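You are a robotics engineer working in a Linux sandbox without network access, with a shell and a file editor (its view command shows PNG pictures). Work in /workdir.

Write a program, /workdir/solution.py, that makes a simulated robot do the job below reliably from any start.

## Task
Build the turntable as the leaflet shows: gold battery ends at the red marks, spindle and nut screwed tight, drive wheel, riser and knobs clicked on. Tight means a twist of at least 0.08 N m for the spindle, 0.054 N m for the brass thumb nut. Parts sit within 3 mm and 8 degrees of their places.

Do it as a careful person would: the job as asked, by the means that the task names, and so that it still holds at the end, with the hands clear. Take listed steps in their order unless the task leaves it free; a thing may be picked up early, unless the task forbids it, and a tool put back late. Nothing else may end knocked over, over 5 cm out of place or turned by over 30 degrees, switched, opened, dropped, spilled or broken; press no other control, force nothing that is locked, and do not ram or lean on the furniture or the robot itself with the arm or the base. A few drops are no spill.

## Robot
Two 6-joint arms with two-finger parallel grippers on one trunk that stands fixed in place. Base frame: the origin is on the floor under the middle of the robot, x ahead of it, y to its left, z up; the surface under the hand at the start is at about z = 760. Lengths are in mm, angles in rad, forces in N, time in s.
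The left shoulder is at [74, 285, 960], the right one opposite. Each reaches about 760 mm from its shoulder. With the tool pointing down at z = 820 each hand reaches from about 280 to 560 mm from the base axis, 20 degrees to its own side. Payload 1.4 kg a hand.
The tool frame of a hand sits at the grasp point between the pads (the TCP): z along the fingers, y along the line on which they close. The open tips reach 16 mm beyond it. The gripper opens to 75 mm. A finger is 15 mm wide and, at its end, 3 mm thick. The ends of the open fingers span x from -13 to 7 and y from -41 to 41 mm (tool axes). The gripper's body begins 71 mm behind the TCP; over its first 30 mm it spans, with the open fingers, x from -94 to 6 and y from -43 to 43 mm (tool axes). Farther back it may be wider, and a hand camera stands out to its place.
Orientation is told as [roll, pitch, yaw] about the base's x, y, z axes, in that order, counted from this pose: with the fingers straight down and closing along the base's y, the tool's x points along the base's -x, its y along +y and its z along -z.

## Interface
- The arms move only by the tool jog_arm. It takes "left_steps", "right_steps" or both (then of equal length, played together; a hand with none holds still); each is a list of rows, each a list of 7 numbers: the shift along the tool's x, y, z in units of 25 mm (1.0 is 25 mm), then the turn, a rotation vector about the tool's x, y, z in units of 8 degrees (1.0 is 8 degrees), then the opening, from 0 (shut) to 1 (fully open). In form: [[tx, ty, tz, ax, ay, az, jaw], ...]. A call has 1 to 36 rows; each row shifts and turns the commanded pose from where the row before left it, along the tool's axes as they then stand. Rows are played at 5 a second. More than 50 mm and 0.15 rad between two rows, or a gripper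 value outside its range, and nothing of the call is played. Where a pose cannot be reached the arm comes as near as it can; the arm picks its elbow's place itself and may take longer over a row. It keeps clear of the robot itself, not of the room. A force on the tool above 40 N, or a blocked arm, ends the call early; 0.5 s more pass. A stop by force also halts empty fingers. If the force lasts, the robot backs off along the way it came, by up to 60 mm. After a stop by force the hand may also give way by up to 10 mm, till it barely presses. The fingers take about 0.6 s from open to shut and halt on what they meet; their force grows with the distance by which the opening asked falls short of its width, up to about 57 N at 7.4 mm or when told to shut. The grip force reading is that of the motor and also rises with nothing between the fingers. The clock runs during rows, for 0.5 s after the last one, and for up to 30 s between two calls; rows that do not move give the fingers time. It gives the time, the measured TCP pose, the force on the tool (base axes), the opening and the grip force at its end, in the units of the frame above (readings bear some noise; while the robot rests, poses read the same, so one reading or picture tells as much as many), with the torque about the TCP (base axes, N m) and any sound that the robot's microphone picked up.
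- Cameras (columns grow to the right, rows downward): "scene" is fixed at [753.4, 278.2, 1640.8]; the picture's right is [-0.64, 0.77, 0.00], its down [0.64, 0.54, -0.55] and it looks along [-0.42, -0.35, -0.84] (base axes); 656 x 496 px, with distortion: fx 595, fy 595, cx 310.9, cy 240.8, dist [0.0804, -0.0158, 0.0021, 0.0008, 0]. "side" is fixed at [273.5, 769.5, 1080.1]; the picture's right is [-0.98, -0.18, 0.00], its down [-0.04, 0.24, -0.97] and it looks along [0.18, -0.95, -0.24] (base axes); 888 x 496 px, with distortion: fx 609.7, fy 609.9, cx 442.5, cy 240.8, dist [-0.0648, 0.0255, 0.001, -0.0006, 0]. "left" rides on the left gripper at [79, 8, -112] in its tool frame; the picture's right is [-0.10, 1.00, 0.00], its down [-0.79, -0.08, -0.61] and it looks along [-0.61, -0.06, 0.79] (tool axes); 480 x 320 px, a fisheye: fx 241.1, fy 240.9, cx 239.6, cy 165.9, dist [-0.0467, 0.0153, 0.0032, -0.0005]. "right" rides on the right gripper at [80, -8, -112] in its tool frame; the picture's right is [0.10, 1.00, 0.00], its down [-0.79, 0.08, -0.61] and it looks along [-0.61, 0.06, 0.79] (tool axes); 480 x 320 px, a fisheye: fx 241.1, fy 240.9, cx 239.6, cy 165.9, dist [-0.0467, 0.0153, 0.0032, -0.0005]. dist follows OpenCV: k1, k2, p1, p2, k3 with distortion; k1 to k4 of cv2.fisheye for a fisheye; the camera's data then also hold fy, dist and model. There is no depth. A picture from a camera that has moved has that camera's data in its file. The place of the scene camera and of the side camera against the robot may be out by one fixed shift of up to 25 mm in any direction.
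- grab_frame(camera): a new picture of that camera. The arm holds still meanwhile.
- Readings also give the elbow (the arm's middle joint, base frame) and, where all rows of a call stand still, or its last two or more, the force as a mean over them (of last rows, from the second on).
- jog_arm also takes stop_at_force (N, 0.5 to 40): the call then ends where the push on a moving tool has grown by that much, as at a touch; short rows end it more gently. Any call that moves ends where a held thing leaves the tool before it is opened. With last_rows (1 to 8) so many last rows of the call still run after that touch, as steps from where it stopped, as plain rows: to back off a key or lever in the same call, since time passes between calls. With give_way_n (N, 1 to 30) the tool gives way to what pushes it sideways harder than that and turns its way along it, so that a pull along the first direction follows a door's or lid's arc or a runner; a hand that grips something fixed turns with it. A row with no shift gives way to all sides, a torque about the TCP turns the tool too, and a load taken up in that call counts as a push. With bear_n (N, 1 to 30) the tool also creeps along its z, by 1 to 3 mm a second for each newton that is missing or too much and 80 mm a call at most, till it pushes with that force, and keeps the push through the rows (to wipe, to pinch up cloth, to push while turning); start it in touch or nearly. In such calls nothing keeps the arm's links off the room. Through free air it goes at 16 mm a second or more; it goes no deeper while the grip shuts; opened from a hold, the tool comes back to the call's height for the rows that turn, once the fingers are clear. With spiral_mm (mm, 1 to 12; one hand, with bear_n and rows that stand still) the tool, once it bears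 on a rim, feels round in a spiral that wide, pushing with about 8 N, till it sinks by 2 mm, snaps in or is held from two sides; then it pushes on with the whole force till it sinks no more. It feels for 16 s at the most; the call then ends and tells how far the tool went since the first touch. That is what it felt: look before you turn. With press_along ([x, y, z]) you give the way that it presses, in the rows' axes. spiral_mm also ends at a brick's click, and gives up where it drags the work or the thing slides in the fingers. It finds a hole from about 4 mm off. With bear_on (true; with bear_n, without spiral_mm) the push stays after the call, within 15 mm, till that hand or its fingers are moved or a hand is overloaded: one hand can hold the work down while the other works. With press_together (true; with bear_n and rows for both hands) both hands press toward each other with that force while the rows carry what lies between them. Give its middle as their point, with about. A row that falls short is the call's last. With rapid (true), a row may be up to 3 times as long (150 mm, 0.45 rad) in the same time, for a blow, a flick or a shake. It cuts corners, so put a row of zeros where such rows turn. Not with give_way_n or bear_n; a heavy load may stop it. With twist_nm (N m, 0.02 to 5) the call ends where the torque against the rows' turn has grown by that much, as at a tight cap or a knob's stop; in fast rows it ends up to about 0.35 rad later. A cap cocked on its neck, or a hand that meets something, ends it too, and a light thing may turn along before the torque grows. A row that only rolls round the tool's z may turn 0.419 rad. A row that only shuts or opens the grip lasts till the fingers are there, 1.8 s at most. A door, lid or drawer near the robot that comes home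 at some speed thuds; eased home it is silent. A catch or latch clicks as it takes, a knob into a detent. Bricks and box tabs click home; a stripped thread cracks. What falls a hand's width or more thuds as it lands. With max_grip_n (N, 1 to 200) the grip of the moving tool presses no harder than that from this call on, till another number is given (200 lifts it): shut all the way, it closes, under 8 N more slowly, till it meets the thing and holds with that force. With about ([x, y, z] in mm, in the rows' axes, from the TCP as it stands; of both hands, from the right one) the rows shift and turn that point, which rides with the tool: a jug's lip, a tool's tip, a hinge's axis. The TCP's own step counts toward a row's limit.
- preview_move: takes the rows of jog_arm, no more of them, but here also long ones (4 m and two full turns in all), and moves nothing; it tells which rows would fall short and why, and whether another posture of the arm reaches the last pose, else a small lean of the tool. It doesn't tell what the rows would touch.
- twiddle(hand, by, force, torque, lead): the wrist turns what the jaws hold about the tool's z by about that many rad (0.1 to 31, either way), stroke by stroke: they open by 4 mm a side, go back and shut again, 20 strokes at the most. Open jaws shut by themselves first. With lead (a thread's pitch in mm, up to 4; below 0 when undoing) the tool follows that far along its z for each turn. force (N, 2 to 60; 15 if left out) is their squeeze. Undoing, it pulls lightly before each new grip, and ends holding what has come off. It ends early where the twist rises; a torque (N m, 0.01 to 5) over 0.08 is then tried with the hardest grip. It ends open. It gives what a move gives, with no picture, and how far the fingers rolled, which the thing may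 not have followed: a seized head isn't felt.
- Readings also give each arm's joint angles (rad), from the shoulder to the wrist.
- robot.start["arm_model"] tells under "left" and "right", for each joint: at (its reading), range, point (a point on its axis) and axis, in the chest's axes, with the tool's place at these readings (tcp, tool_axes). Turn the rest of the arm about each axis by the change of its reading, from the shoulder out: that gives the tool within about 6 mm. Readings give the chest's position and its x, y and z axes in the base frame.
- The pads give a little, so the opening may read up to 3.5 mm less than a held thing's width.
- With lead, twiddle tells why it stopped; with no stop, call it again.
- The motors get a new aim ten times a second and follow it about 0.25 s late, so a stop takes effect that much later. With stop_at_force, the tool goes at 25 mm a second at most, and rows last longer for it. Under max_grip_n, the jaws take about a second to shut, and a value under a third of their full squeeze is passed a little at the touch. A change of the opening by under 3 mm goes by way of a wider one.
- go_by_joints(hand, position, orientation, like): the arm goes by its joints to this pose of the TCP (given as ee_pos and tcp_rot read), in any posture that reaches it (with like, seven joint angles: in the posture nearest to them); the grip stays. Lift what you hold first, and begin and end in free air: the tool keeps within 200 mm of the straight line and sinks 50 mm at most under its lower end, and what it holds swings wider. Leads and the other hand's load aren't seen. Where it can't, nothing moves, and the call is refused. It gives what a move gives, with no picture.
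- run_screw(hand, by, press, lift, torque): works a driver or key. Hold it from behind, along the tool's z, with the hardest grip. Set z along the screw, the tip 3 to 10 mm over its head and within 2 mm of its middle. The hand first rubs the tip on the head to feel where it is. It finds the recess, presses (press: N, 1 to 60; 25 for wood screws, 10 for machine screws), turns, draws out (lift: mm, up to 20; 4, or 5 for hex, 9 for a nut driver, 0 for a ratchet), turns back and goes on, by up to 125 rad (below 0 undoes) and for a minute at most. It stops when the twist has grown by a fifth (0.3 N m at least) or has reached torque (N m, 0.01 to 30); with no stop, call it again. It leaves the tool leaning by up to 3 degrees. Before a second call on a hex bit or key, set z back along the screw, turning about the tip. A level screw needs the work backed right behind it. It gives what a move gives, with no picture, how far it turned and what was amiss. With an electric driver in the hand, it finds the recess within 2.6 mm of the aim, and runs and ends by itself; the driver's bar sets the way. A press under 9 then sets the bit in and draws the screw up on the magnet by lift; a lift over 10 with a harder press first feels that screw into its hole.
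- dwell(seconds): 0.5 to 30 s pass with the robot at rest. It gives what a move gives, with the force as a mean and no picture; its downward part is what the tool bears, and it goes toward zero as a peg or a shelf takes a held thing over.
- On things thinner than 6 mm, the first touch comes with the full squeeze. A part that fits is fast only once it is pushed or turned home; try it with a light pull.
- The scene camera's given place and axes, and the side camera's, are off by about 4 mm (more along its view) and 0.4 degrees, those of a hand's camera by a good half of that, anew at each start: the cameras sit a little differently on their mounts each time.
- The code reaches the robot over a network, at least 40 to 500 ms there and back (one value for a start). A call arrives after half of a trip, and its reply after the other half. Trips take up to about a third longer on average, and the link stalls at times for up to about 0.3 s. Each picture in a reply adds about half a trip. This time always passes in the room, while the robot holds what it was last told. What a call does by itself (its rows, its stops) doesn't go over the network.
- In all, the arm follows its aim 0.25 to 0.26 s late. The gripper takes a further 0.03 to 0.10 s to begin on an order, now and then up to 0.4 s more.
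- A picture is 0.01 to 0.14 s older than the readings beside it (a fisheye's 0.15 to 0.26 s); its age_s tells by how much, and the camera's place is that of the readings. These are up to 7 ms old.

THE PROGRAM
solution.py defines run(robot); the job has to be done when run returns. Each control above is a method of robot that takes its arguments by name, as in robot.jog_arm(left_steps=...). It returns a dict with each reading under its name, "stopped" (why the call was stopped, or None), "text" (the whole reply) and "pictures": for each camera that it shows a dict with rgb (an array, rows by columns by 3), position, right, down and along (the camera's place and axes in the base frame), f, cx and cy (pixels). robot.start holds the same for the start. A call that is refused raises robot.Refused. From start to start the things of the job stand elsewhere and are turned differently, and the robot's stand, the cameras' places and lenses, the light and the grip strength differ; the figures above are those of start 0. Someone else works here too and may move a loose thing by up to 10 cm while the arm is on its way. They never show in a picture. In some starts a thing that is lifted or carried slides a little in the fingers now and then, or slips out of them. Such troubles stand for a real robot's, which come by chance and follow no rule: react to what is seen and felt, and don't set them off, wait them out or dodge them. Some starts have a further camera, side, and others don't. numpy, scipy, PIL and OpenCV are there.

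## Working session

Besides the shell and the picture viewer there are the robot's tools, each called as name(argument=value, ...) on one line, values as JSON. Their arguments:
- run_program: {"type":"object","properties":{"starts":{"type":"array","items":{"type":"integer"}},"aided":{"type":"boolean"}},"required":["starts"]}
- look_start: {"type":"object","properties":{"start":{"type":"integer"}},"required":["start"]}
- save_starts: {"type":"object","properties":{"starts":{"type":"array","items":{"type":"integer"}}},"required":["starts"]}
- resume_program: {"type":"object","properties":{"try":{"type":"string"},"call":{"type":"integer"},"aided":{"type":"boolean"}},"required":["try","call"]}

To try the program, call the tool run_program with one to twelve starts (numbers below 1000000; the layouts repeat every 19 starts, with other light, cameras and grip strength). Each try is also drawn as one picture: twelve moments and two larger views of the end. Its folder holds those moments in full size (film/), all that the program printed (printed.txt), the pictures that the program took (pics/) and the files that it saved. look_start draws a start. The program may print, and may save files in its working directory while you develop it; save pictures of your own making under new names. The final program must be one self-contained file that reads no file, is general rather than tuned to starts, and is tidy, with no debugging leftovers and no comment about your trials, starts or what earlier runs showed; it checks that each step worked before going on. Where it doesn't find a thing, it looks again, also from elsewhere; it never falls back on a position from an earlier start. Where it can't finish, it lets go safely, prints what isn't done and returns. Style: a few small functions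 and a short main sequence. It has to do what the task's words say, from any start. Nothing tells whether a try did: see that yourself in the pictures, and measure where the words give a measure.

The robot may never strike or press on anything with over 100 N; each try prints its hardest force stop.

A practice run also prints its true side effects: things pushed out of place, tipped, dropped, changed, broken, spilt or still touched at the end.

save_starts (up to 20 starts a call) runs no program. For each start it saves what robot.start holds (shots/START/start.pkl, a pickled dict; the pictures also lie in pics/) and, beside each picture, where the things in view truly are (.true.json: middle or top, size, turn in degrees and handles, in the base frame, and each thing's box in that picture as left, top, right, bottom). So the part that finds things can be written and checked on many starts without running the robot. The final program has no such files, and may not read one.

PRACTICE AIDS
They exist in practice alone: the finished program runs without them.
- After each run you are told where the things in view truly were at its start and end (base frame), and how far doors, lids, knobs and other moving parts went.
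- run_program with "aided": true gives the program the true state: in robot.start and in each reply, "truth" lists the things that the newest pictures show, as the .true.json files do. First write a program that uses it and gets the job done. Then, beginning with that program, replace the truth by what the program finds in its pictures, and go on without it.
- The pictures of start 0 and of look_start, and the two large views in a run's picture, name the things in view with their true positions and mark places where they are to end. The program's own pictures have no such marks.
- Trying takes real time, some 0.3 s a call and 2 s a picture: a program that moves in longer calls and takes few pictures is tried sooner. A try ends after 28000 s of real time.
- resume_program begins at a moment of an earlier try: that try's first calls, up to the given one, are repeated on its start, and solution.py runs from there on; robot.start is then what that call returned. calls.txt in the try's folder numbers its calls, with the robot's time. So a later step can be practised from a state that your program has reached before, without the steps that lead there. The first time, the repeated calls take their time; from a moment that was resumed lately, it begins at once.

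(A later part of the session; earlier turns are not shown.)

```bash
cd /workdir && cat src/a_geometry.py src/b_vision.py
```

```text
import contextlib
import copy
import functools
import itertools

import cv2
import numpy as np
from scipy.linalg import block_diag
from scipy.sparse.csgraph import dijkstra
from scipy.spatial import ConvexHull
from scipy.spatial.transform import Rotation

X, Y, Z = np.eye(3)


# ---------------------------------------------------------------- poses

def pose(place=(0, 0, 0), turn=(0, 0, 0)):
    """A 4x4 pose from a place and either a rotation vector or a rotation matrix."""
    result = np.eye(4)
    result[:3, :3] = turn if np.ndim(turn) == 2 else cv2.Rodrigues(np.array(turn, float))[0]
    result[:3, 3] = place
    return result


def poses(places, turns):
    """Many poses from places and rotation vectors."""
    result = np.tile(np.eye(4), (len(turns), 1, 1))
    result[:, :3, :3], result[:, :3, 3] = Rotation.from_rotvec(turns).as_matrix(), places
    return result


def spin(axis, degrees):
    return pose(turn=np.asarray(axis) * np.radians(degrees))


def raised(frame, height):
    return pose(height * Z) @ frame


def inverse(frame):
    return pose(-frame[:3, 3] @ frame[:3, :3], frame[:3, :3].T)


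def apply(frame, points):
    return np.asarray(points, float) @ frame[:3, :3].T + frame[:3, 3]


def turn_of(frame):
    return Rotation.from_matrix(frame[:3, :3]).as_rotvec()


def nudged(frame, twist):
    """The frame shifted by twist[:3] and turned about its own origin by twist[3:]."""
    return pose(frame[:3, 3] + twist[:3], pose(turn=twist[3:])[:3, :3] @ frame[:3, :3])


def twist_between(start, end):
    return np.r_[end[:3, 3] - start[:3, 3], turn_of(end[:3, :3] @ start[:3, :3].T)]


def shifts_within(x, y, z, step):
    """Pure shifts on a grid that reaches so far to either side."""
    places = np.stack(np.meshgrid(*(np.arange(-(far // step), far // step + 1) * step for far in (x, y, z))), -1)
    return poses(places.reshape(-1, 3), np.zeros((places.size // 3, 3)))


def unit(vectors):
    return vectors / (np.linalg.norm(vectors, axis=-1, keepdims=True) + 1e-12)


# ---------------------------------------------------------------- solids

class Block:
    """The convex hull of some corners."""

    def __init__(self, corners, colour):
        self.corners, self.colour = np.array(corners, float), colour
        hull = ConvexHull(self.corners)
        self.planes = np.unique(hull.equations.round(7), axis=0)
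        self.centre = self.corners.mean(0)
        self.radius = np.linalg.norm(self.corners - self.centre, axis=1).max()
        points, tangents = [], []
        creases = {tuple(sorted(set(hull.simplices[i]) & set(hull.simplices[j])))
                   for i, others in enumerate(hull.neighbors) for j in others
                   if hull.equations[i, :3] @ hull.equations[j, :3] < 0.9999}
        for a, b in self.corners[sorted(creases)]:
            count = int(np.linalg.norm(b - a) + 1.37)
            points.append(a + np.outer(np.arange(count) + 0.5, b - a) / count)
            tangents.append(np.tile(unit(b - a), (count, 1)))
        self.points, self.tangents = np.vstack(points), np.vstack(tangents)

    def outline(self, eye):
        return self.points, self.tangents

    def hit(self, eye, rays):
        """How far each ray runs from the eye to the solid; infinite where it misses."""
        slope = rays @ self.planes[:, :3].T + 1e-12
        reach = -(self.planes[:, :3] @ eye + self.planes[:, 3]) / slope
        enter = np.where(slope < 0, reach, 0).max(1)
        leave = np.where(slope > 0, reach, np.inf).min(1)
        return np.where(enter < leave, enter, np.inf)

    def distance(self, points):
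        return (points @ self.planes[:, :3].T + self.planes[:, 3]).max(1)


class Tube:
    """A cylinder along z through the point (x, y), with an optional bore."""

    def __init__(self, outer, bottom, top, colour, bore=0.0, x=0.0, y=0.0):
        self.outer, self.bore, self.colour = outer, bore, colour
        self.half = (top - bottom) / 2
        self.centre = np.array([x, y, (top + bottom) / 2])
        self.radius = np.hypot(outer, self.half)
        points, tangents = [], []
        for radius in filter(None, (outer, bore)):
            angles = np.linspace(0, 2 * np.pi, int(6 * radius + 8.37), endpoint=False)
            ring = np.c_[np.cos(angles), np.sin(angles), 0 * angles]
            points += [self.centre + radius * ring + side * self.half * Z for side in (1, -1)]
            tangents += [np.cross(Z, ring)] * 2
        self.points, self.tangents = np.vstack(points), np.vstack(tangents)

    def outline(self, eye):
        away = eye - self.centre
        spread = np.arccos(min(1.0, self.outer / np.hypot(*away[:2])))
        count = int(2 * self.half + 1.37)
        heights = np.outer((2 * np.arange(count) + 1) / count - 1, self.half * Z)
        flanks = [self.centre + heights + self.outer * np.array([np.cos(angle), np.sin(angle), 0])
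                  for angle in np.arctan2(away[1], away[0]) + np.array([spread, -spread])]
        return np.vstack([self.points, *flanks]), np.vstack([self.tangents, np.tile(Z, (2 * count, 1))])

    def hit(self, eye, rays):
        eye = eye - self.centre
        flat = rays[:, 0] ** 2 + rays[:, 1] ** 2 + 1e-12
        nearest = -(rays[:, :2] @ eye[:2]) / flat

        def chord(radius):
            return np.sqrt(np.maximum(nearest ** 2 - (eye[:2] @ eye[:2] - radius ** 2) / flat, 0))

        caps = (np.array([[self.half], [-self.half]]) - eye[2]) / (rays[:, 2] + 1e-12)
        wall, hole = chord(self.outer), chord(self.bore)
        enter = np.maximum(caps.min(0), nearest - wall)
        enter = np.where(abs(enter - nearest) < hole, nearest + hole, enter)
        return np.where((0 < enter) & (enter < np.minimum(caps.max(0), nearest + wall)), enter, np.inf)

    def distance(self, points):
        points = points - self.centre
        out = np.hypot(points[:, 0], points[:, 1])
        wall = np.maximum(out - self.outer, self.bore - out) if self.bore else out - self.outer
        return np.maximum(wall, abs(points[:, 2]) - self.half)


def box(xs, ys, zs, colour, frame=np.eye(4)):
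    return Block(apply(frame, [(x, y, z) for x in xs for y in ys for z in zs]), colour)


def span(middle, width):
    return middle - width / 2, middle + width / 2


class Thing:
    """Solids that move as one, on their own or riding on a carrier."""

    def __init__(self, name, solids, frame=np.eye(4)):
        self.name, self.solids, self.carrier, self.local = name, solids, None, frame
        self.centres = np.array([solid.centre for solid in solids])
        self.radii = np.array([solid.radius for solid in solids])

    @property
    def frame(self):
        return self.carrier.frame @ self.local if self.carrier else self.local

    @frame.setter
    def frame(self, frame):
        frame = inverse(self.carrier.frame) @ frame if self.carrier else frame
        self.local = pose(frame[:3, 3], turn_of(frame))

    def ride_on(self, carrier):
        frame, self.carrier = self.frame, carrier
        self.frame = frame


def clearance(thing, frame, others, enough):
    """About how near a thing at that frame comes to the others, up to `enough`."""
    for other in others:
        relative = inverse(other.frame) @ frame
        apart = np.linalg.norm(apply(relative, thing.centres)[:, None] - other.centres, axis=2)
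        for solid, near in zip(thing.solids, apart - thing.radii[:, None] - other.radii < enough):
            if near.any():
                points, back = apply(relative, solid.points[::3]), inverse(relative)
                for index in np.flatnonzero(near & (solid.distance(apply(back, other.centres)) < other.radii + enough)):
                    facing = other.solids[index]
                    enough = min(enough, facing.distance(points).min(), solid.distance(apply(back, facing.points[::4])).min())
    return enough


def trace(things, eye, rays):
    """Depth and colour of what each ray meets first; rays that meet nothing get the table's colour."""
    depth, colour = np.full(len(rays), np.inf), np.tile(TABLE, (len(rays), 1))
    for thing in things:
        own_eye, own_rays = apply(inverse(thing.frame), eye), rays @ thing.frame[:3, :3]
        towards = thing.centres - own_eye
        margins = (towards ** 2).sum(1) - thing.radii ** 2
        passing = towards @ own_rays.T > np.where(margins > 0, abs(margins) ** 0.5, -np.inf)[:, None]
        for index in np.flatnonzero(passing.any(1)):
            near, solid = np.flatnonzero(passing[index]), thing.solids[index]
            reach = solid.hit(own_eye, own_rays[near])
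            first = reach < depth[near]
            depth[near[first]], colour[near[first]] = reach[first], solid.colour
    return depth, colour


# Red, green, blue and how far the brightness depends on what the surface mirrors.
TABLE, GREEN, WOOD = (97, 87, 71, 0.), (77, 100, 84, 0.), (97, 87, 71, 0.)
WHITE, BLACK, SLATE = (155, 154, 150, 0.), (37, 38, 38, 0.), (63, 65, 68, 0.)
RED, ORANGE, YELLOW = (140, 52, 50, 0.), (155, 84, 37, .5), (196, 166, 45, 0.)
BLUE, PINE, GILT = (55, 86, 140, 0.), (28, 69, 40, 0.), (75, 80, 35, 0.)
BRASS, STEEL, POLISH = (140, 110, 37, .5), (135, 135, 135, 1.), (100, 100, 100, .8)
GREY, LEAD, BRONZE = (96, 97, 101, .7), (52, 53, 52, .7), (66, 48, 14, .7)
from a_geometry import *


# ---------------------------------------------------------------- pictures

EDGE_BIAS = 0.4


def tint(colours):
    """Colours on a scale where hue counts for much and brightness for little."""
    colours = np.asarray(colours, np.float32)[..., :3] + 12
    brightness = colours.mean(-1, keepdims=True)
    return colours / brightness + 0.06 * np.log(brightness)


class Picture:
    """A camera picture with its lens; `frame` is where the camera is believed to have been."""

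    def __init__(self, data):
        self.focal = np.array([data["f"], data.get("fy", data["f"])])
        self.middle = np.array([data["cx"], data["cy"]])
        self.fisheye = data.get("model") == "fisheye"
        self.bend = np.array(data.get("dist", np.zeros(5)), float)
        axes = Rotation.from_matrix(np.transpose([data["right"], data["down"], data["along"]]))
        self.frame = self.told = pose(data["position"], axes.as_matrix())
        rgb = np.asarray(data["rgb"], np.float32)
        self.rgb = 120 * rgb / (cv2.GaussianBlur(rgb.mean(2), (0, 0), 12)[..., None] + 20)
        self.green = (rgb[..., 1] > 1.15 * rgb[..., 0]) & (rgb[..., 1] > 1.05 * rgb[..., 2]) & (rgb[..., 1] > 50)
        self.tints = tint(rgb * GREEN[:3] / np.median(rgb[self.green], axis=0) if self.green.sum() > 2000 else rgb)
        self.smooth = cv2.GaussianBlur(self.rgb, (0, 0), 0.6)
        self.blind, self.blurred = np.zeros(self.rgb.shape[:2], np.uint8), {}

    def pixels(self, points):
        x, y, z = np.moveaxis(apply(inverse(self.frame), points), -1, 0)
        k = self.bend
        if self.fisheye:
            out = np.hypot(x, y) + 1e-9
            angle = np.arctan2(out, z)
            scale = angle * np.polyval([*k[::-1], 1], angle ** 2) / out
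            return np.stack([x * scale, y * scale], -1) * self.focal + self.middle
        x, y = x / np.maximum(z, 1), y / np.maximum(z, 1)
        out = np.minimum(x * x + y * y, 1.5)
        scale = np.polyval([k[4], k[1], k[0], 1], out) + 2 * (k[2] * y + k[3] * x)
        return np.stack([x * scale + k[3] * out, y * scale + k[2] * out], -1) * self.focal + self.middle

    def shows(self, pixels):
        height, width = self.blind.shape
        column = np.clip(np.rint(pixels[..., 0]), 0, width - 1).astype(int)
        row = np.clip(np.rint(pixels[..., 1]), 0, height - 1).astype(int)
        inside = (column > 2) & (column < width - 3) & (row > 2) & (row < height - 3)
        if self.fisheye:
            inside &= np.hypot(column - width / 2, row - height / 2) < 0.49 * width
        return inside & (self.blind[row, column] == 0)

    def sample(self, pixels, image=None, method=cv2.INTER_CUBIC):
        """Colours at a two-dimensional array of pixel positions."""
        return cv2.remap(self.smooth if image is None else image, pixels.astype(np.float32), None,
                         method, borderMode=cv2.BORDER_REPLICATE)

    def trace(self, things, points):
        """Depth and colour of what the camera should see of the things in the directions of these points."""
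        return trace(things, self.frame[:3, 3], unit(points - self.frame[:3, 3]))

    def slopes(self, blur):
        if blur not in self.blurred:
            image = cv2.GaussianBlur(self.rgb, (0, 0), blur)
            self.blurred[blur] = cv2.Sobel(image, -1, 1, 0) / 8, cv2.Sobel(image, -1, 0, 1) / 8
        return self.blurred[blur]

    def cover(self, thing):
        """Leave out what this thing hides."""
        for solid in thing.solids:
            corners = self.pixels(apply(thing.frame, solid.points[::2]))
            cv2.fillConvexPoly(self.blind, cv2.convexHull(np.rint(corners).astype(np.int32)), 1)
        self.blind = cv2.dilate(self.blind, np.ones((7, 7), np.uint8))


class Edges:
    """Points on those edges of `things` that a picture should show, with the step in colour across each."""

    def __init__(self, picture, things, others=(), spacing=2.0):
        self.picture, self.things = picture, list(things)
        eye, everything = picture.frame[:3, 3], [*things, *others]
        outlines = [(number, *solid.outline(apply(inverse(thing.frame), eye)))
                    for number, thing in enumerate(things) for solid in thing.solids]
        self.owner = np.concatenate([np.full(len(points), number) for number, points, _ in outlines])
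        self.local = np.vstack([np.stack([points, points + 0.1 * along], 1) for _, points, along in outlines])
        points, pixels, _ = self.lay()
        tangents = unit(self.local[:, 1] - self.local[:, 0])
        stretch = np.cumsum(np.linalg.norm(tangents - np.roll(tangents, 1, 0), axis=1)
                            + (np.linalg.norm(self.local - np.roll(self.local, 1, 0), axis=(1, 2)) > 3)).astype(int)
        rays = unit(points[:, 0] - eye)
        across = np.cross(rays, unit(points[:, 1] - points[:, 0]))
        keep = np.flatnonzero(picture.shows(pixels) & (np.linalg.norm(across, axis=1) > 0.2))
        keep = keep[trace(everything, eye, rays[keep])[0] > np.linalg.norm(points[keep, 0] - eye, axis=1) - 0.3]
        sides = rays[keep] + np.multiply.outer([-1.2, -0.1, 0.1, 1.2], unit(across[keep])) / picture.focal[0]
        colours = trace(everything, eye, unit(sides).reshape(-1, 3))[1].reshape(4, len(keep), 4)
        steps = np.linalg.norm(np.diff(colours, axis=0), axis=2)
        clean = np.flatnonzero((steps[1] > 15) & (np.maximum(steps[0], steps[2]) < 0.5 * steps[1]))
        clean = clean[np.unique(np.rint(pixels[keep[clean]] / spacing) @ (1, 4096), return_index=True)[1]]
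        self.owner, self.local = self.owner[keep[clean]], self.local[keep[clean]]
        self.stretches = 1.0 * (np.unique(stretch[keep[clean]])[:, None] == stretch[keep[clean]])
        self.expect_steps(*colours[1:3, clean])

    def expect_steps(self, before, after):
        """Note the steps between these colours. Where their hues differ only the hue counts, as shade does not change it."""
        hue_step = unit(after[:, :3]) - unit(before[:, :3])
        self.shine = np.maximum(before, after)[:, 3:]
        metal_on_mat = ((before == GREEN) | (after == GREEN)).all(1, keepdims=True) & (self.shine > 0.6)
        self.by_hue = metal_on_mat | (np.linalg.norm(hue_step, axis=1, keepdims=True) > 0.16)
        self.step = unit(np.where(self.by_hue, hue_step, (after - before)[:, :3]))

    def lay(self):
        """The edge points in the room (each with a neighbour along its edge), their pixels and pixel normals."""
        frames = np.array([thing.frame for thing in self.things])[self.owner]
        points = self.local @ frames[:, :3, :3].transpose(0, 2, 1) + frames[:, None, :3, 3]
        pixels = self.picture.pixels(points)
        return points, pixels[:, 0], unit((pixels[:, 1] - pixels[:, 0])[:, ::-1] * (-1, 1))

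    def likeness(self, slopes):
        """How well colour slopes (points by samples by colours) agree with the expected steps."""
        size = np.linalg.norm(slopes, axis=-1)
        agreed = np.maximum(np.einsum("ijk,ik->ij", slopes, self.step), 0)
        return np.where(self.by_hue, agreed + (2 * size) ** 0.5 * self.shine ** 4, np.maximum(agreed ** 2 / (size + 1e-6), size * self.shine ** 2))

    def measure(self, pixels, normals, reach):
        """Offset along the normal to the best edge within reach, and that edge's strength."""
        offsets = np.arange(-reach - 1, reach + 1.01, 0.5)
        line = pixels[:, None] + offsets[:, None] * normals[:, None]
        aside = normals[:, None, ::-1] * (-0.6, 0.6)
        profile = (self.picture.sample(line + aside) + self.picture.sample(line - aside)) / 2
        score = self.likeness(profile[:, 2:] - profile[:, :-2])
        left, middle, right = score[:, :-2], score[:, 1:-1], score[:, 2:]
        offsets = offsets[2:-2]
        peaks = middle * ((middle >= left) & (middle > right))
        best = np.arange(len(pixels)), np.argmax(peaks * np.exp(-(offsets / reach) ** 2), axis=1)
        finer = 0.25 * (left[best] - right[best]) / (left[best] - 2 * middle[best] + right[best] - 1e-6)
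        return offsets[best[1]] + np.clip(finer, -0.5, 0.5), peaks[best]

    def align(self, doubts, reaches=(5, 3, 2), priors=None):
        """Move the camera and the things in `doubts` (body: covariance of its pose) till the edges fit.

        Gives the covariances that remain, and notes in `found` which edge points the picture bears out."""
        self.found = np.zeros(len(self.owner), bool)
        if len(self.owner) < 8:
            return doubts
        spread, priors = block_diag(*doubts.values()), priors or [body.frame for body in doubts]
        moved = np.concatenate([twist_between(prior, body.frame) for prior, body in zip(priors, doubts)])
        for reach in reaches:
            points, pixels, normals = self.lay()
            offsets, strength = self.measure(pixels, normals, reach)
            shift = ((self.picture.pixels(points[:, :1] + np.eye(3) / 100) - pixels[:, None]) * normals[:, None]).sum(2)
            slopes = 100 * np.hstack([np.c_[shift, np.cross(points[:, 0] - body.frame[:3, 3], shift)]
                                      * self.carried_by(body)[:, None] for body in doubts])
            offsets = offsets + slopes @ moved
            for scale in (reach, reach / 2, reach / 4, reach / 4):
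                weights = 4 * strength ** 2 / (strength ** 2 + 60) / (1 + ((offsets - slopes @ moved) / scale) ** 2) ** 2
                pulls = slopes.T * weights
                pulls -= pulls @ self.stretches.T / (self.stretches @ weights + EDGE_BIAS ** -2) @ self.stretches * weights
                remaining = np.linalg.solve(np.eye(len(moved)) + spread @ pulls @ slopes, spread)
                moved = remaining @ pulls @ offsets
            for body, prior, twist in zip(doubts, priors, moved.reshape(-1, 6)):
                body.frame = nudged(prior, twist)
        self.found = (abs(offsets - slopes @ moved) < 0.9) & (strength > 3)
        return {body: remaining[6 * i:6 * i + 6, 6 * i:6 * i + 6] for i, body in enumerate(doubts)}

    def carried_by(self, body):
        if body is self.picture:
            return np.full(len(self.owner), -1)
        return np.array([body in (thing, thing.carrier) for thing in self.things])[self.owner]

    def scores(self, motions, blur):
        """How well the edges match the blurred picture, from 0 to 1, after each of these motions."""
        if len(self.owner) < 8:
            return np.zeros(len(motions))
        if len(motions) > 1500:
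            return np.concatenate([self.scores(half, blur) for half in np.array_split(motions, 2)])
        points, _, normals = self.lay()
        pixels = self.picture.pixels((motions[:, :3, :3] @ points[:, 0].T).transpose(2, 0, 1) + motions[:, :3, 3])
        slopes = sum(self.picture.sample(pixels, image, cv2.INTER_LINEAR) * normal[:, None, None].astype(np.float32)
                     for image, normal in zip(self.picture.slopes(blur), normals.T))
        strength = self.likeness(slopes) * self.picture.shows(pixels)
        return (strength / (strength + 8 / blur)).mean(0)

    def share(self, thing=None, credit=0):
        """The part of a thing's edge points, or of all, that the last alignment found, with so many more counted as found."""
        found = self.found if thing is None else self.found[self.carried_by(thing)]
        return (found.sum() + credit) / max(len(found) + credit, 12)


def doubt(shift, degrees):
    """A pose covariance from the likely shifts and turns, each one number or one for each axis."""
    return np.diag(np.r_[np.ones(3) * shift, np.ones(3) * np.radians(degrees)] ** 2)
```

```bash
cd /workdir && cat src/c_kit.py src/d_arm.py
```

```text
from b_vision import *


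# ---------------------------------------------------------------- the kit

TABLE_TOP, MAT_TOP, FLOOR = 760, 9, 19
MAT_HALF = np.array([118.5, 348, 0])
LYING, DOWN = spin(Y, 90), spin(Y, 180)
TIP, PAD, OPEN = 16, 12 * Z, 75
ROLLER_STANDS = [pose((81.5, y, 22.5)) @ LYING for y in (-142, -198, -254, -310)]
BATTERY_STANDS = [pose((-72.7, y, 18.7)) @ LYING for y in (-141, -193)]


def forks(frame, foot, top, apart, colour):
    """The two notched uprights that carry a roller's axle."""
    return [box(span(x, 2.6), ys, zs, colour, frame) for x in (apart, -apart) for ys, zs in
            (((-5.8, 5.8), (foot, top - 5.5)), ((2.7, 5.8), (top - 5.5, top)), ((-5.8, -2.7), (top - 5.5, top)))]


def cradle(x, y, foot, top, apart, colour):
    """The four ribs that hold a battery."""
    return [box(span(x + along, 5.5), span(y + aside, 2.6), (foot, top), colour)
            for along in (18, -18) for aside in (apart, -apart)]


def make_room(frame):
    """The table, the leaflet's easel behind the mat and the far corners, where other things may stand."""
    easel = [(x + 0.55 * z, y, z) for x in (150, 300) for y in (-340, 340) for z in (0, 330)]
    corners = [box((50, 300), (460 * side, 600 * side), (0, 40), TABLE) for side in (1, -1)]
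    return Thing("room", [box((-300, 300), (-600, 600), (-30, 0), TABLE), Block(easel, WHITE), *corners], frame)


def make_stand(frame):
    """The beam that carries the arms and their feet, from the point between the shoulders."""
    feet = [Tube(50, -98, 50, BLACK, y=y) for y in (300, -300)]
    return Thing("stand", [box((-100, 100), (-440, 440), (-180, -98), BLACK), *feet], frame)


def make_mat(frame):
    solids = [box(span(-0.35, 236), span(0, 696), (8, MAT_TOP), GREEN),
              box(span(-0.35, 238), span(0, 698), (0, 8), WOOD),
              box(span(7.7, 12), span(-312, 47), (MAT_TOP, 18), WOOD),
              Tube(7.9, 11, 22, WOOD, 4.1, 7.4, -252), Tube(7.9, MAT_TOP, 11, WOOD, 0, 7.4, -252)]
    solids += [Tube(6, MAT_TOP, 17, WOOD, x=-92.2, y=y) for y in (140, 195)]
    for stand in ROLLER_STANDS:
        solids += forks(pose(stand[:3, 3] * (1, 1, 0)), MAT_TOP, 27, 7.5, WOOD)
    for stand in BATTERY_STANDS:
        solids += cradle(*stand[:2, 3], MAT_TOP, 17, 10, WOOD)
    return Thing("mat", solids, frame)


def make_base(frame):
    solids = [Tube(85.8, 14.1, 28.9, WHITE, 82.8), Tube(83.8, 15, FLOOR, WHITE),
              box((-120, -84), (-47.9, 47.9), (14.1, 27.6), WHITE),
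              Tube(10.7, FLOOR, 30.5, BRASS, 5), Tube(15.3, FLOOR, 24.8, BLACK, 12.4, x=60),
              box(span(-50, 9.6), span(0, 47.4), (FLOOR, 26.2), BLACK)]
    for side in (1, -1):
        solids += [Tube(5.3, FLOOR, FLOOR + 0.1, RED, x=-19 * side, y=54 * side),
                   Tube(2.7, 27.6, 38.1, STEEL, x=-101, y=24 * side), *cradle(0, 36 * side, FLOOR, 26.4, 9, BLACK)]
        solids += [box(span(x, 1), span(36 * side, 10), (FLOOR, 33.5), WHITE) for x in (26.2, -26.2)]
    for angle in (45, 135, 225, 315):
        solids += forks(spin(Z, angle) @ pose(58 * X), FLOOR, 39.8, 7.1, BLACK)
    return Thing("base", solids, frame)


class Part(Thing):
    """A part, built round its own z, with its `site` on the base and the `depth` by which it goes in there.

    It is gripped across `width`: a part that stands with the fingertips down to `grip` over its foot,
    a part that lies (`grip` is None) at its middle. The last two grips take it by its ends, to get it out
    of a tight spot. Some parts come on a `stand` on the mat."""

    def __init__(self, name, solids, site, depth, width, grip=None, stand=None, joint="loose", weight=0):
        super().__init__(name, solids, None)
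        self.site, self.depth, self.width, self.stand, self.joint, self.weight = site, depth, width, stand, joint, weight
        self.points, self.turns = np.vstack([solid.points for solid in solids]), 0
        self.middle = (self.points[:, 2].min() + self.points[:, 2].max()) / 2 * Z
        self.bulk, self.size = np.percentile(np.linalg.norm(self.points - self.middle, axis=1), (50, 100))
        turns = [spin(Z, angle) for angle in range(0, 360, 10)]
        grips = [self.grip_at(grip, angle) for angle in range(-180, 180, 5)]
        if name == "roller":
            turns += [turn @ DOWN for turn in turns]
        if name == "board":
            turns, grips = turns[:1], grips + [spin(Z, 180) @ each for each in grips]
        grips += [pose(self.middle) @ spin(X, angle) @ pose(-PAD) for angle in (90, -90)]
        self.holds = np.array(turns) @ np.array(grips)[:, None]

    def width_in(self, hold):
        return round(np.ptp(self.points[:, 2])) if abs(hold[2, 1]) > 0.5 else self.width

    def grip_at(self, grip, angle):
        """The tool's pose on the part when it is tilted by this angle about the line between its pads."""
        aside = np.clip((45 - (45 - angle) % 90) / 11, -2.3, 2.3)
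        tool = spin(Y, 180 - angle) @ pose(-PAD - aside * X)
        if grip is None:
            return tool
        corners = apply(tool, [(-6, 0, TIP), (6.5, 0, TIP)])[:, 2]
        held = self.points[abs(np.hypot(*self.points.T[:2]) - self.width / 2) < 1, 2]
        waist = (held.min() + held.max()) / 2
        return raised(tool, np.interp(abs(angle), (60, 90, 120), (grip - corners.min(), waist, 2 * waist - grip - corners.max())))

    def attitudes(self, step):
        """The poses in which the part may rest on a flat ground with its middle over the origin, upright first."""
        tilts = [spin(Y, angle) @ pose(-self.middle) for angle in range(-1, 361 if self.name == "board" else 182)]
        heights = [-apply(tilt, self.points)[:, 2].min() for tilt in tilts]
        return [raised(spin(Z, angle) @ tilts[i], heights[i]) for i in range(1, len(tilts) - 1)
                if i == 1 or heights[i] < min(heights[i - 1], heights[i + 1], min(heights) + 7.1)
                for angle in range(0, 360, step if self.name == "board" or abs(tilts[i][2, 2]) < 0.99 else 360)]


def make_parts():
    """The parts in the leaflet's order."""
    roller = [Tube(10.8, -4.1, 4.1, ORANGE), Tube(1.6, -13, 13, STEEL)]
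    battery = [Tube(6.7, -24.2, 10.6, BLACK), Tube(6.7, 10.6, 24.2, BRASS)]
    board = [box(span(0, 1.6), span(0, 39.6), (0, 25.6), PINE), box((-4.2, 0), (-13.2, -4.8), (10, 21.5), BLUE),
             box((-2.4, 0), (3.5, 15), (11.2, 19.8), BLACK), box((-0.9, 0.9), (-17.3, 17.3), (0, 5.5), GILT)]
    motor = [Tube(11.7, 0, 15.6, STEEL), Tube(11.8, 2.3, 5.6, RED), Tube(11.7, 15.6, 15.7, POLISH), Tube(1.3, 15.6, 25, STEEL)]
    wheel = [Tube(14.6, 0, 9.4, BLACK), Tube(9.9, 8, 9.5, YELLOW)]
    spindle = [Tube(10, 10.7, 20.9, STEEL), Tube(10, 20.9, 21, POLISH), Tube(3.9, 0, 60, STEEL)]
    bearing = [Tube(10.8, 0, 7, STEEL, 4), Tube(9, 6, 7.1, RED, 6)]
    platter = [Tube(78.7, 0, 13.6, SLATE), Tube(19.6, 13.6, 25.6, BLACK, 4.2)]
    nut = [Tube(11.9, 0, 11.9, BRONZE, 4.2), Tube(11.85, 11, 12, BRASS, 4.25)]
    knob = [Tube(8.8, 0.1, 14.5, LEAD), Tube(8.75, 0, 14.6, GREY)]
    riser = [Tube(24.5, 0, 35, WHITE), Tube(21.9, 30, 35.1, SLATE)]
    return [*(Part("roller", roller, spin(Z, angle) @ pose((58, 0, 37)) @ LYING, 14, 22, stand=stand)
              for angle, stand in zip((45, 135, 315, 225), ROLLER_STANDS)),
            *(Part("battery", battery, spin(Z, angle) @ pose((0, -36, 26)) @ LYING, 14.5, 14, stand=stand, joint="snug")
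              for angle, stand in zip((180, 0), BATTERY_STANDS)),
            Part("board", board, pose((-50, 0, 20)), 7, 40, 12, pose((7.5, -312, 11)), "snug"),
            Part("motor", motor, pose((60, 0, FLOOR)), 6, 24, 8, joint="snug"),
            Part("wheel", wheel, pose((60, 0, 36)), 8, 30, 2, joint="click"),
            Part("spindle", spindle, pose(20 * Z), 11, 21, 14, joint="screw"),
            Part("bearing", bearing, pose(41.5 * Z), 38.5, 22, 0.5, pose((-92.2, 140, 17))),
            Part("platter", platter, pose(39 * Z), 30, 40, 16, weight=1),
            Part("washer", [Tube(9.8, 0, 4, BLUE, 4)], pose(65 * Z), 15, 20, 0.5, pose((-92.2, 195, 17))),
            Part("nut", nut, pose(70 * Z), 10, 24, 3, joint="screw"),
            *(Part("knob", knob, pose((-101, y, 30)), 8, 19, 4, joint="click") for y in (24, -24)),
            Part("riser", riser, pose(53 * Z), 12, 49, 18, joint="click")]
from c_kit import *


# ---------------------------------------------------------------- the arms

AXES = np.array([Z, Y, Y, Y, X, Z])
LINKS = np.array([(20, 0, 0), (0, 0, 264), (245, 0, 60), (0, 0, -74), (0, 0, 0), (-44, 0, -166.3)])
LOWEST, HIGHEST = np.radians([(-100, -15, -68, -175, -85, -115), (100, 115, 70, -5, 85, 115)])
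STIFFNESS = np.array([80, 80, 80, 10, 10, 10]) * 1000.0
LAG = np.radians([0.44, 0.76, 0.47, 0.35, 0.38, 0.4])
BACKLASH, WINDUP = np.radians([0.12, 0, 0, 0, 0.04, 0.04]), np.array([0.1, 0.09, 0.04, 0.05, 0.05, 0.05])
TRIMMERS = [1, 3, 4]


def forward(joints):
    """The tool's pose, from the shoulder."""
    frame = np.eye(4)
    for axis, link, angle in zip(AXES, LINKS, joints):
        frame = frame @ pose(turn=axis * angle)
        frame[:3, 3] += frame[:3, :3] @ link
    return frame @ DOWN


def backward(frames):
    """The joint angles for tool poses from the shoulder; the elbow is stretched for those too far away."""
    axes = frames[..., :3, :3] @ DOWN[:3, :3]
    x, y, z = np.moveaxis(frames[..., :3, 3] - axes @ LINKS[5], -1, 0)
    heading = np.arctan2(y, x)
    turned = (axes[..., 0, :] + 1j * axes[..., 1, :]) * np.exp(-1j * heading)[..., None]
    pitch = np.arctan2(turned.real[..., 2], axes[..., 2, 2])
    wrist = z + 1j * (np.hypot(x, y) - LINKS[0, 0]) - LINKS[3, 2] * np.exp(1j * pitch)
    upper, fore = LINKS[1, 2], LINKS[2, 2] + 1j * LINKS[2, 0]
    bend = np.arccos(np.clip((abs(wrist) ** 2 - upper ** 2 - abs(fore) ** 2) / (2 * upper * abs(fore)), -1, 1))
    shoulder, elbow = np.angle(wrist / (upper + abs(fore) * np.exp(1j * bend))), bend - np.angle(fore)
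    return np.stack([heading, shoulder, elbow, pitch - shoulder - elbow, -np.arcsin(turned.imag[..., 2].clip(-1, 1)),
                     np.arctan2(turned.imag[..., 0], turned.imag[..., 1])], -1)


def rates(function, values):
    """The twist of a pose for a unit change in each of the values that it depends on."""
    frame = function(values)
    return np.transpose([twist_between(frame, function(values + step)) for step in np.eye(len(values)) * 1e-5]) / 1e-5


def strides(start, end, stride):
    """Into how many rows a move between two poses is to be cut."""
    twist = twist_between(start, end)
    return int(max(np.linalg.norm(twist[:3]) / stride, np.linalg.norm(twist[3:]) / 0.135)) + 1


@functools.cache
def make_hand(gap, body=False):
    """The gripper at this opening, in the tool's axes: what its own camera sees of it, or its body with the camera."""
    cuts = [(TIP, 5.7, -6, 0, 2.7), (-8, 6.8, -25, 0.7, 6.5), (-18, 6.9, -33.5, 1.2, 9.5),
            (-45, 7.1, -58.5, 2.6, 20.7), (-62, 7.3, -78, 3.5, 26.5)]
    solids = [box((-100, 10), span(0, max(gap + 54, 84)), (-72, -62), BLACK), box((-94, 10), (-43, 43), (-100, -72), BLACK)]
    if body:
        solids += [Tube(32, -200, -100, BLACK, x=-44), box((-14, 70), (-12, 12), (-128, -116), BLACK),
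                   Block([(x, y, z) for x, z in ((70, -122), (88, -104), (106, -122), (88, -140)) for y in (-21, 21)], BLACK)]
    else:
        solids += [Block([(x, side * (gap / 2 + y), z) for z, front, back, inner, outer in pair
                          for x in (front, back) for y in (inner, outer)], BLACK)
                   for side in (1, -1) for pair in zip(cuts, cuts[1:])]
    return Thing("hand", solids)


class Mishap(Exception):
    """A step did not go as it should."""


def expect(condition, complaint):
    if not condition:
        raise Mishap(complaint)


class Arm:
    """One arm. Its readings are off; `error` holds what its camera has shown about that: for each joint
    an offset, a play that changes as it moves and a sag that grows with its angle, and the shoulder's pose."""

    PLAY = np.radians([0.06, 0.06, 0.07, 0.14, 0.14, 0.14])
    FIRST_DOUBT = block_diag(np.diag(np.r_[np.radians([3, 1, 1, 4, 4, 4]), PLAY, [0.003] * 3, 0.02, 0.02, 0.003] ** 2),
                             doubt((35, 35, 12), (0.3, 1.3, 0)))

    def __init__(self, robot, side):
        self.robot, self.side, self.sign = robot, side, 1 if side == "left" else -1
        self.shoulder = np.add(robot.start["chest position"], (60, 300 * self.sign, 0))
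        self.home = backward(pose((215, 120 * self.sign, 70)) @ DOWN)
        self.stand = make_stand(pose(-300 * self.sign * Y))
        self.error, self.doubt = np.zeros(24), self.FIRST_DOUBT
        self.heard, self.burden, self.failures = "", 0, []
        self.note(robot.start)
        self.seen_at, self.opening = self.joints, OPEN
        self.mount = self.told_mount = inverse(self.frame) @ Picture(robot.start["pictures"][side]).told
        self.mount_twists = []

    def note(self, reply, aim=None):
        """Take in the readings. They come from the motors, which lead the joints where they pull toward an aim."""
        turn = Rotation.from_euler("xyz", reply[f"{self.side}_tcp_rot"]).as_matrix()
        motors = backward(pose(reply[f"{self.side}_ee_pos"] - self.shoulder, turn) @ DOWN)
        self.aim = motors if aim is None else aim
        self.joints = motors - WINDUP * (self.aim - motors) - BACKLASH * np.tanh((self.aim - motors) / np.radians(0.18))
        self.gap, self.reply = reply[f"{self.side}_finger_gap"], reply
        self.heard += str(reply.get("heard", ""))

    # Where the tool truly is.

    @staticmethod
    def gearing(error):
        leverage = np.eye(6)
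        leverage[2, 1] = leverage[3, 1:3] = 1
        return np.eye(6) + error[12:18, None] * leverage

    def tool(self, joints, error=None):
        error = self.error if error is None else error
        return nudged(pose(self.shoulder), error[18:]) @ forward(self.gearing(error) @ joints + error[:6] + error[6:12])

    @property
    def frame(self):
        return self.tool(self.joints)

    def solve(self, frames):
        joints = backward(inverse(nudged(pose(self.shoulder), self.error[18:])) @ frames)
        return (joints - self.error[:6] - self.error[6:12]) @ np.linalg.inv(self.gearing(self.error)).T

    def strain(self, frames):
        """How near the joints come at these tool poses to where a move has failed, or to the ends of their ranges."""
        joints = self.solve(frames)
        slack = np.degrees(np.minimum(joints - LOWEST, HIGHEST - joints).min(-1))
        elbow = np.degrees(joints[..., 2] - LOWEST[2]) + 8
        shunned = sum(4 * np.exp(-12 * ((joints - failure) ** 2).sum(-1)) for failure in self.failures)
        return np.where(slack > 2, (15 / slack.clip(1)) ** 2 + (40 / elbow.clip(1)) ** 2 + shunned, np.inf)

    # The hand's camera.

    def fit_mount(self, data):
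        """Find how the camera sits on its mount from where it sees the fingers."""
        picture, hand = Picture(data), make_hand(round(self.gap))
        picture.frame, picture.blind[215:] = self.told_mount, 1
        shifts = shifts_within(8, 8, 8, 2)
        picture.frame = inverse(shifts[Edges(picture, [hand], spacing=4).scores(shifts, 1.5).argmax()]) @ picture.frame
        edges = Edges(picture, [hand])
        edges.align({picture: doubt(2, 0.2)}, (4, 3, 2))
        if edges.share() > 0.6:
            self.mount_twists.append(twist_between(self.told_mount, picture.frame))
            self.mount = nudged(self.told_mount, np.median(self.mount_twists, axis=0))

    def picture(self):
        """A new picture, with the covariance of the pose it is believed to be taken from."""
        data = self.robot.grab_frame(camera=self.side)["pictures"][self.side]
        if self.opening == OPEN and len(self.mount_twists) < 7:
            self.fit_mount(data)
        picture = Picture(data)
        picture.frame = self.mount
        picture.cover(make_hand(round(self.gap)))
        kept = np.ones(24)
        kept[6:12] = 0.8 * np.exp(-2 * np.linalg.norm(self.joints - self.seen_at))
        self.error, self.doubt, self.seen_at = self.error * kept, self.doubt * np.outer(kept, kept), self.joints
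        self.doubt[6:12, 6:12] += np.diag(self.PLAY ** 2 * (1 - kept[6] ** 2))
        picture.frame = self.frame @ self.mount
        self.slopes = rates(lambda error: self.tool(self.joints, error) @ self.mount, self.error)
        return picture, self.slopes @ self.doubt @ self.slopes.T

    def learn(self, camera, before, after):
        """Take in that the last picture put the camera there and narrowed its covariance."""
        gain = self.doubt @ self.slopes.T @ np.linalg.inv(before)
        self.doubt = self.doubt - gain @ (before - after) @ gain.T
        for _ in range(3):
            self.error = self.error + gain @ twist_between(self.frame @ self.mount, camera)

    # Moving.

    def jump(self, joints):
        """Go by the joints to an aim that does not depend on the earlier ones; tells whether the robot could."""
        frame = pose(self.shoulder) @ forward(joints) @ DOWN
        try:
            self.note(self.robot.go_by_joints(hand=self.side, position=frame[:3, 3].tolist(),
                                              orientation=Rotation.from_matrix(frame[:3, :3]).as_euler("xyz").tolist(),
                                              like=self.reply[f"{self.side}_joint angles"]), joints)
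        except self.robot.Refused:
            return False
        return True

    def play(self, path, then_shut=False, **options):
        """Aim at each of these joint angles in turn, five a second, with more in between where they are far apart."""
        aims = [self.aim]
        for aim in np.clip(path, LOWEST - 0.05, HIGHEST + 0.05):
            aims += list(np.linspace(aims[-1], aim, 1 + strides(forward(aims[-1]), forward(aim), 40))[1:])
        steps = [inverse(forward(start)) @ forward(end) for start, end in zip(aims, aims[1:])]
        rows = [np.r_[step[:3, 3] / 25, np.degrees(turn_of(step)) / 8, self.opening / OPEN].tolist() for step in steps]
        if then_shut:
            self.opening, rows = 0, [*rows, [0] * 7]
        for first in range(0, len(rows), 36):
            reply = self.robot.jog_arm(**{f"{self.side}_steps": rows[first:first + 36]}, **options)
            trouble = reply["stopped"] or next((key for key in reply if "out of reach" in key), None)
            self.note(reply, None if trouble else aims[-1])
            if trouble:
                self.jump(self.joints)
                raise Mishap(trouble)

    def follow(self, path, force=0, **options):
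        """Take the joints along a path, each aimed ahead by the lag that its friction causes, pushing down with a force."""
        aims = path + LAG * np.clip(np.diff([self.joints, *path], axis=0) / np.radians(0.1), -1, 1)
        self.play(aims + [self.bend(joints, force) for joints in path], **options)

    def line(self, start, end, stride=8):
        """Joint angles along the straight line between two tool poses."""
        parts = np.linspace(0, 1, 1 + strides(start, end, stride))[1:]
        return self.solve(np.array([nudged(start, part * twist_between(start, end)) for part in parts]))

    def glide(self, *frames, stride=8):
        self.follow(np.vstack([self.line(start, end, stride) for start, end in zip((self.frame, *frames), frames)]))

    def levers(self, point, joints=None):
        """How far a point of the tool moves for a unit turn of each joint."""
        return rates(lambda angles: self.tool(angles) @ pose(point), self.joints if joints is None else joints)[:3]

    def bend(self, joints, force):
        """How far the aim must lie beyond the joints for the pads to bear their burden and push down with this force."""
        return (self.burden - force) * self.levers(PAD, joints)[2] / STIFFNESS if force != self.burden else np.zeros(6)

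    def settle(self, frame, point, upright, level):
        """Trim the shoulder and the wrist till a point of the tool is within so many mm of where `frame` has it."""
        stuck, bend = np.zeros(6), self.bend(self.joints, 0)
        for _ in range(7):
            levers, step, before = self.levers(point)[:, TRIMMERS], np.zeros(6), self.joints
            turns = np.linalg.solve(levers, apply(frame, point) - apply(self.frame, point))
            step[TRIMMERS] = turns * (abs(turns) * np.linalg.norm(levers, axis=0) > (upright, level, level))
            if not step.any() or stuck.max() > 3:
                return
            stuck *= np.sign(step) == np.sign(self.aim - bend - before)
            aim = np.where(step, before + bend + step + np.sign(step) * LAG * (1 + 0.4 * stuck), self.aim)
            if not self.jump(aim):
                self.play([aim])
            stuck += (self.joints - before) * np.sign(step) < abs(step) / 2

    def press(self, force):
        """Push straight down from where the tool rests with this force, or as hard as the robot allows, and let up again."""
        rest, bend = self.joints, self.bend(self.joints, force)
        with contextlib.suppress(Mishap):
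            self.play(rest + np.outer([0.25, 0.5, 0.75, 1, 1, 1], bend))
            self.play(self.joints + np.outer([0.5, 0], bend))
        expect(self.gap > 5, "it has slipped")

    def open(self, gap):
        """Let up every push and open the fingers."""
        self.opening, self.burden = min(gap, OPEN), 0
        self.play([self.joints] * 2, max_grip_n=200)

    def shut(self, force):
        self.play([self.joints], then_shut=True, max_grip_n=force)
```

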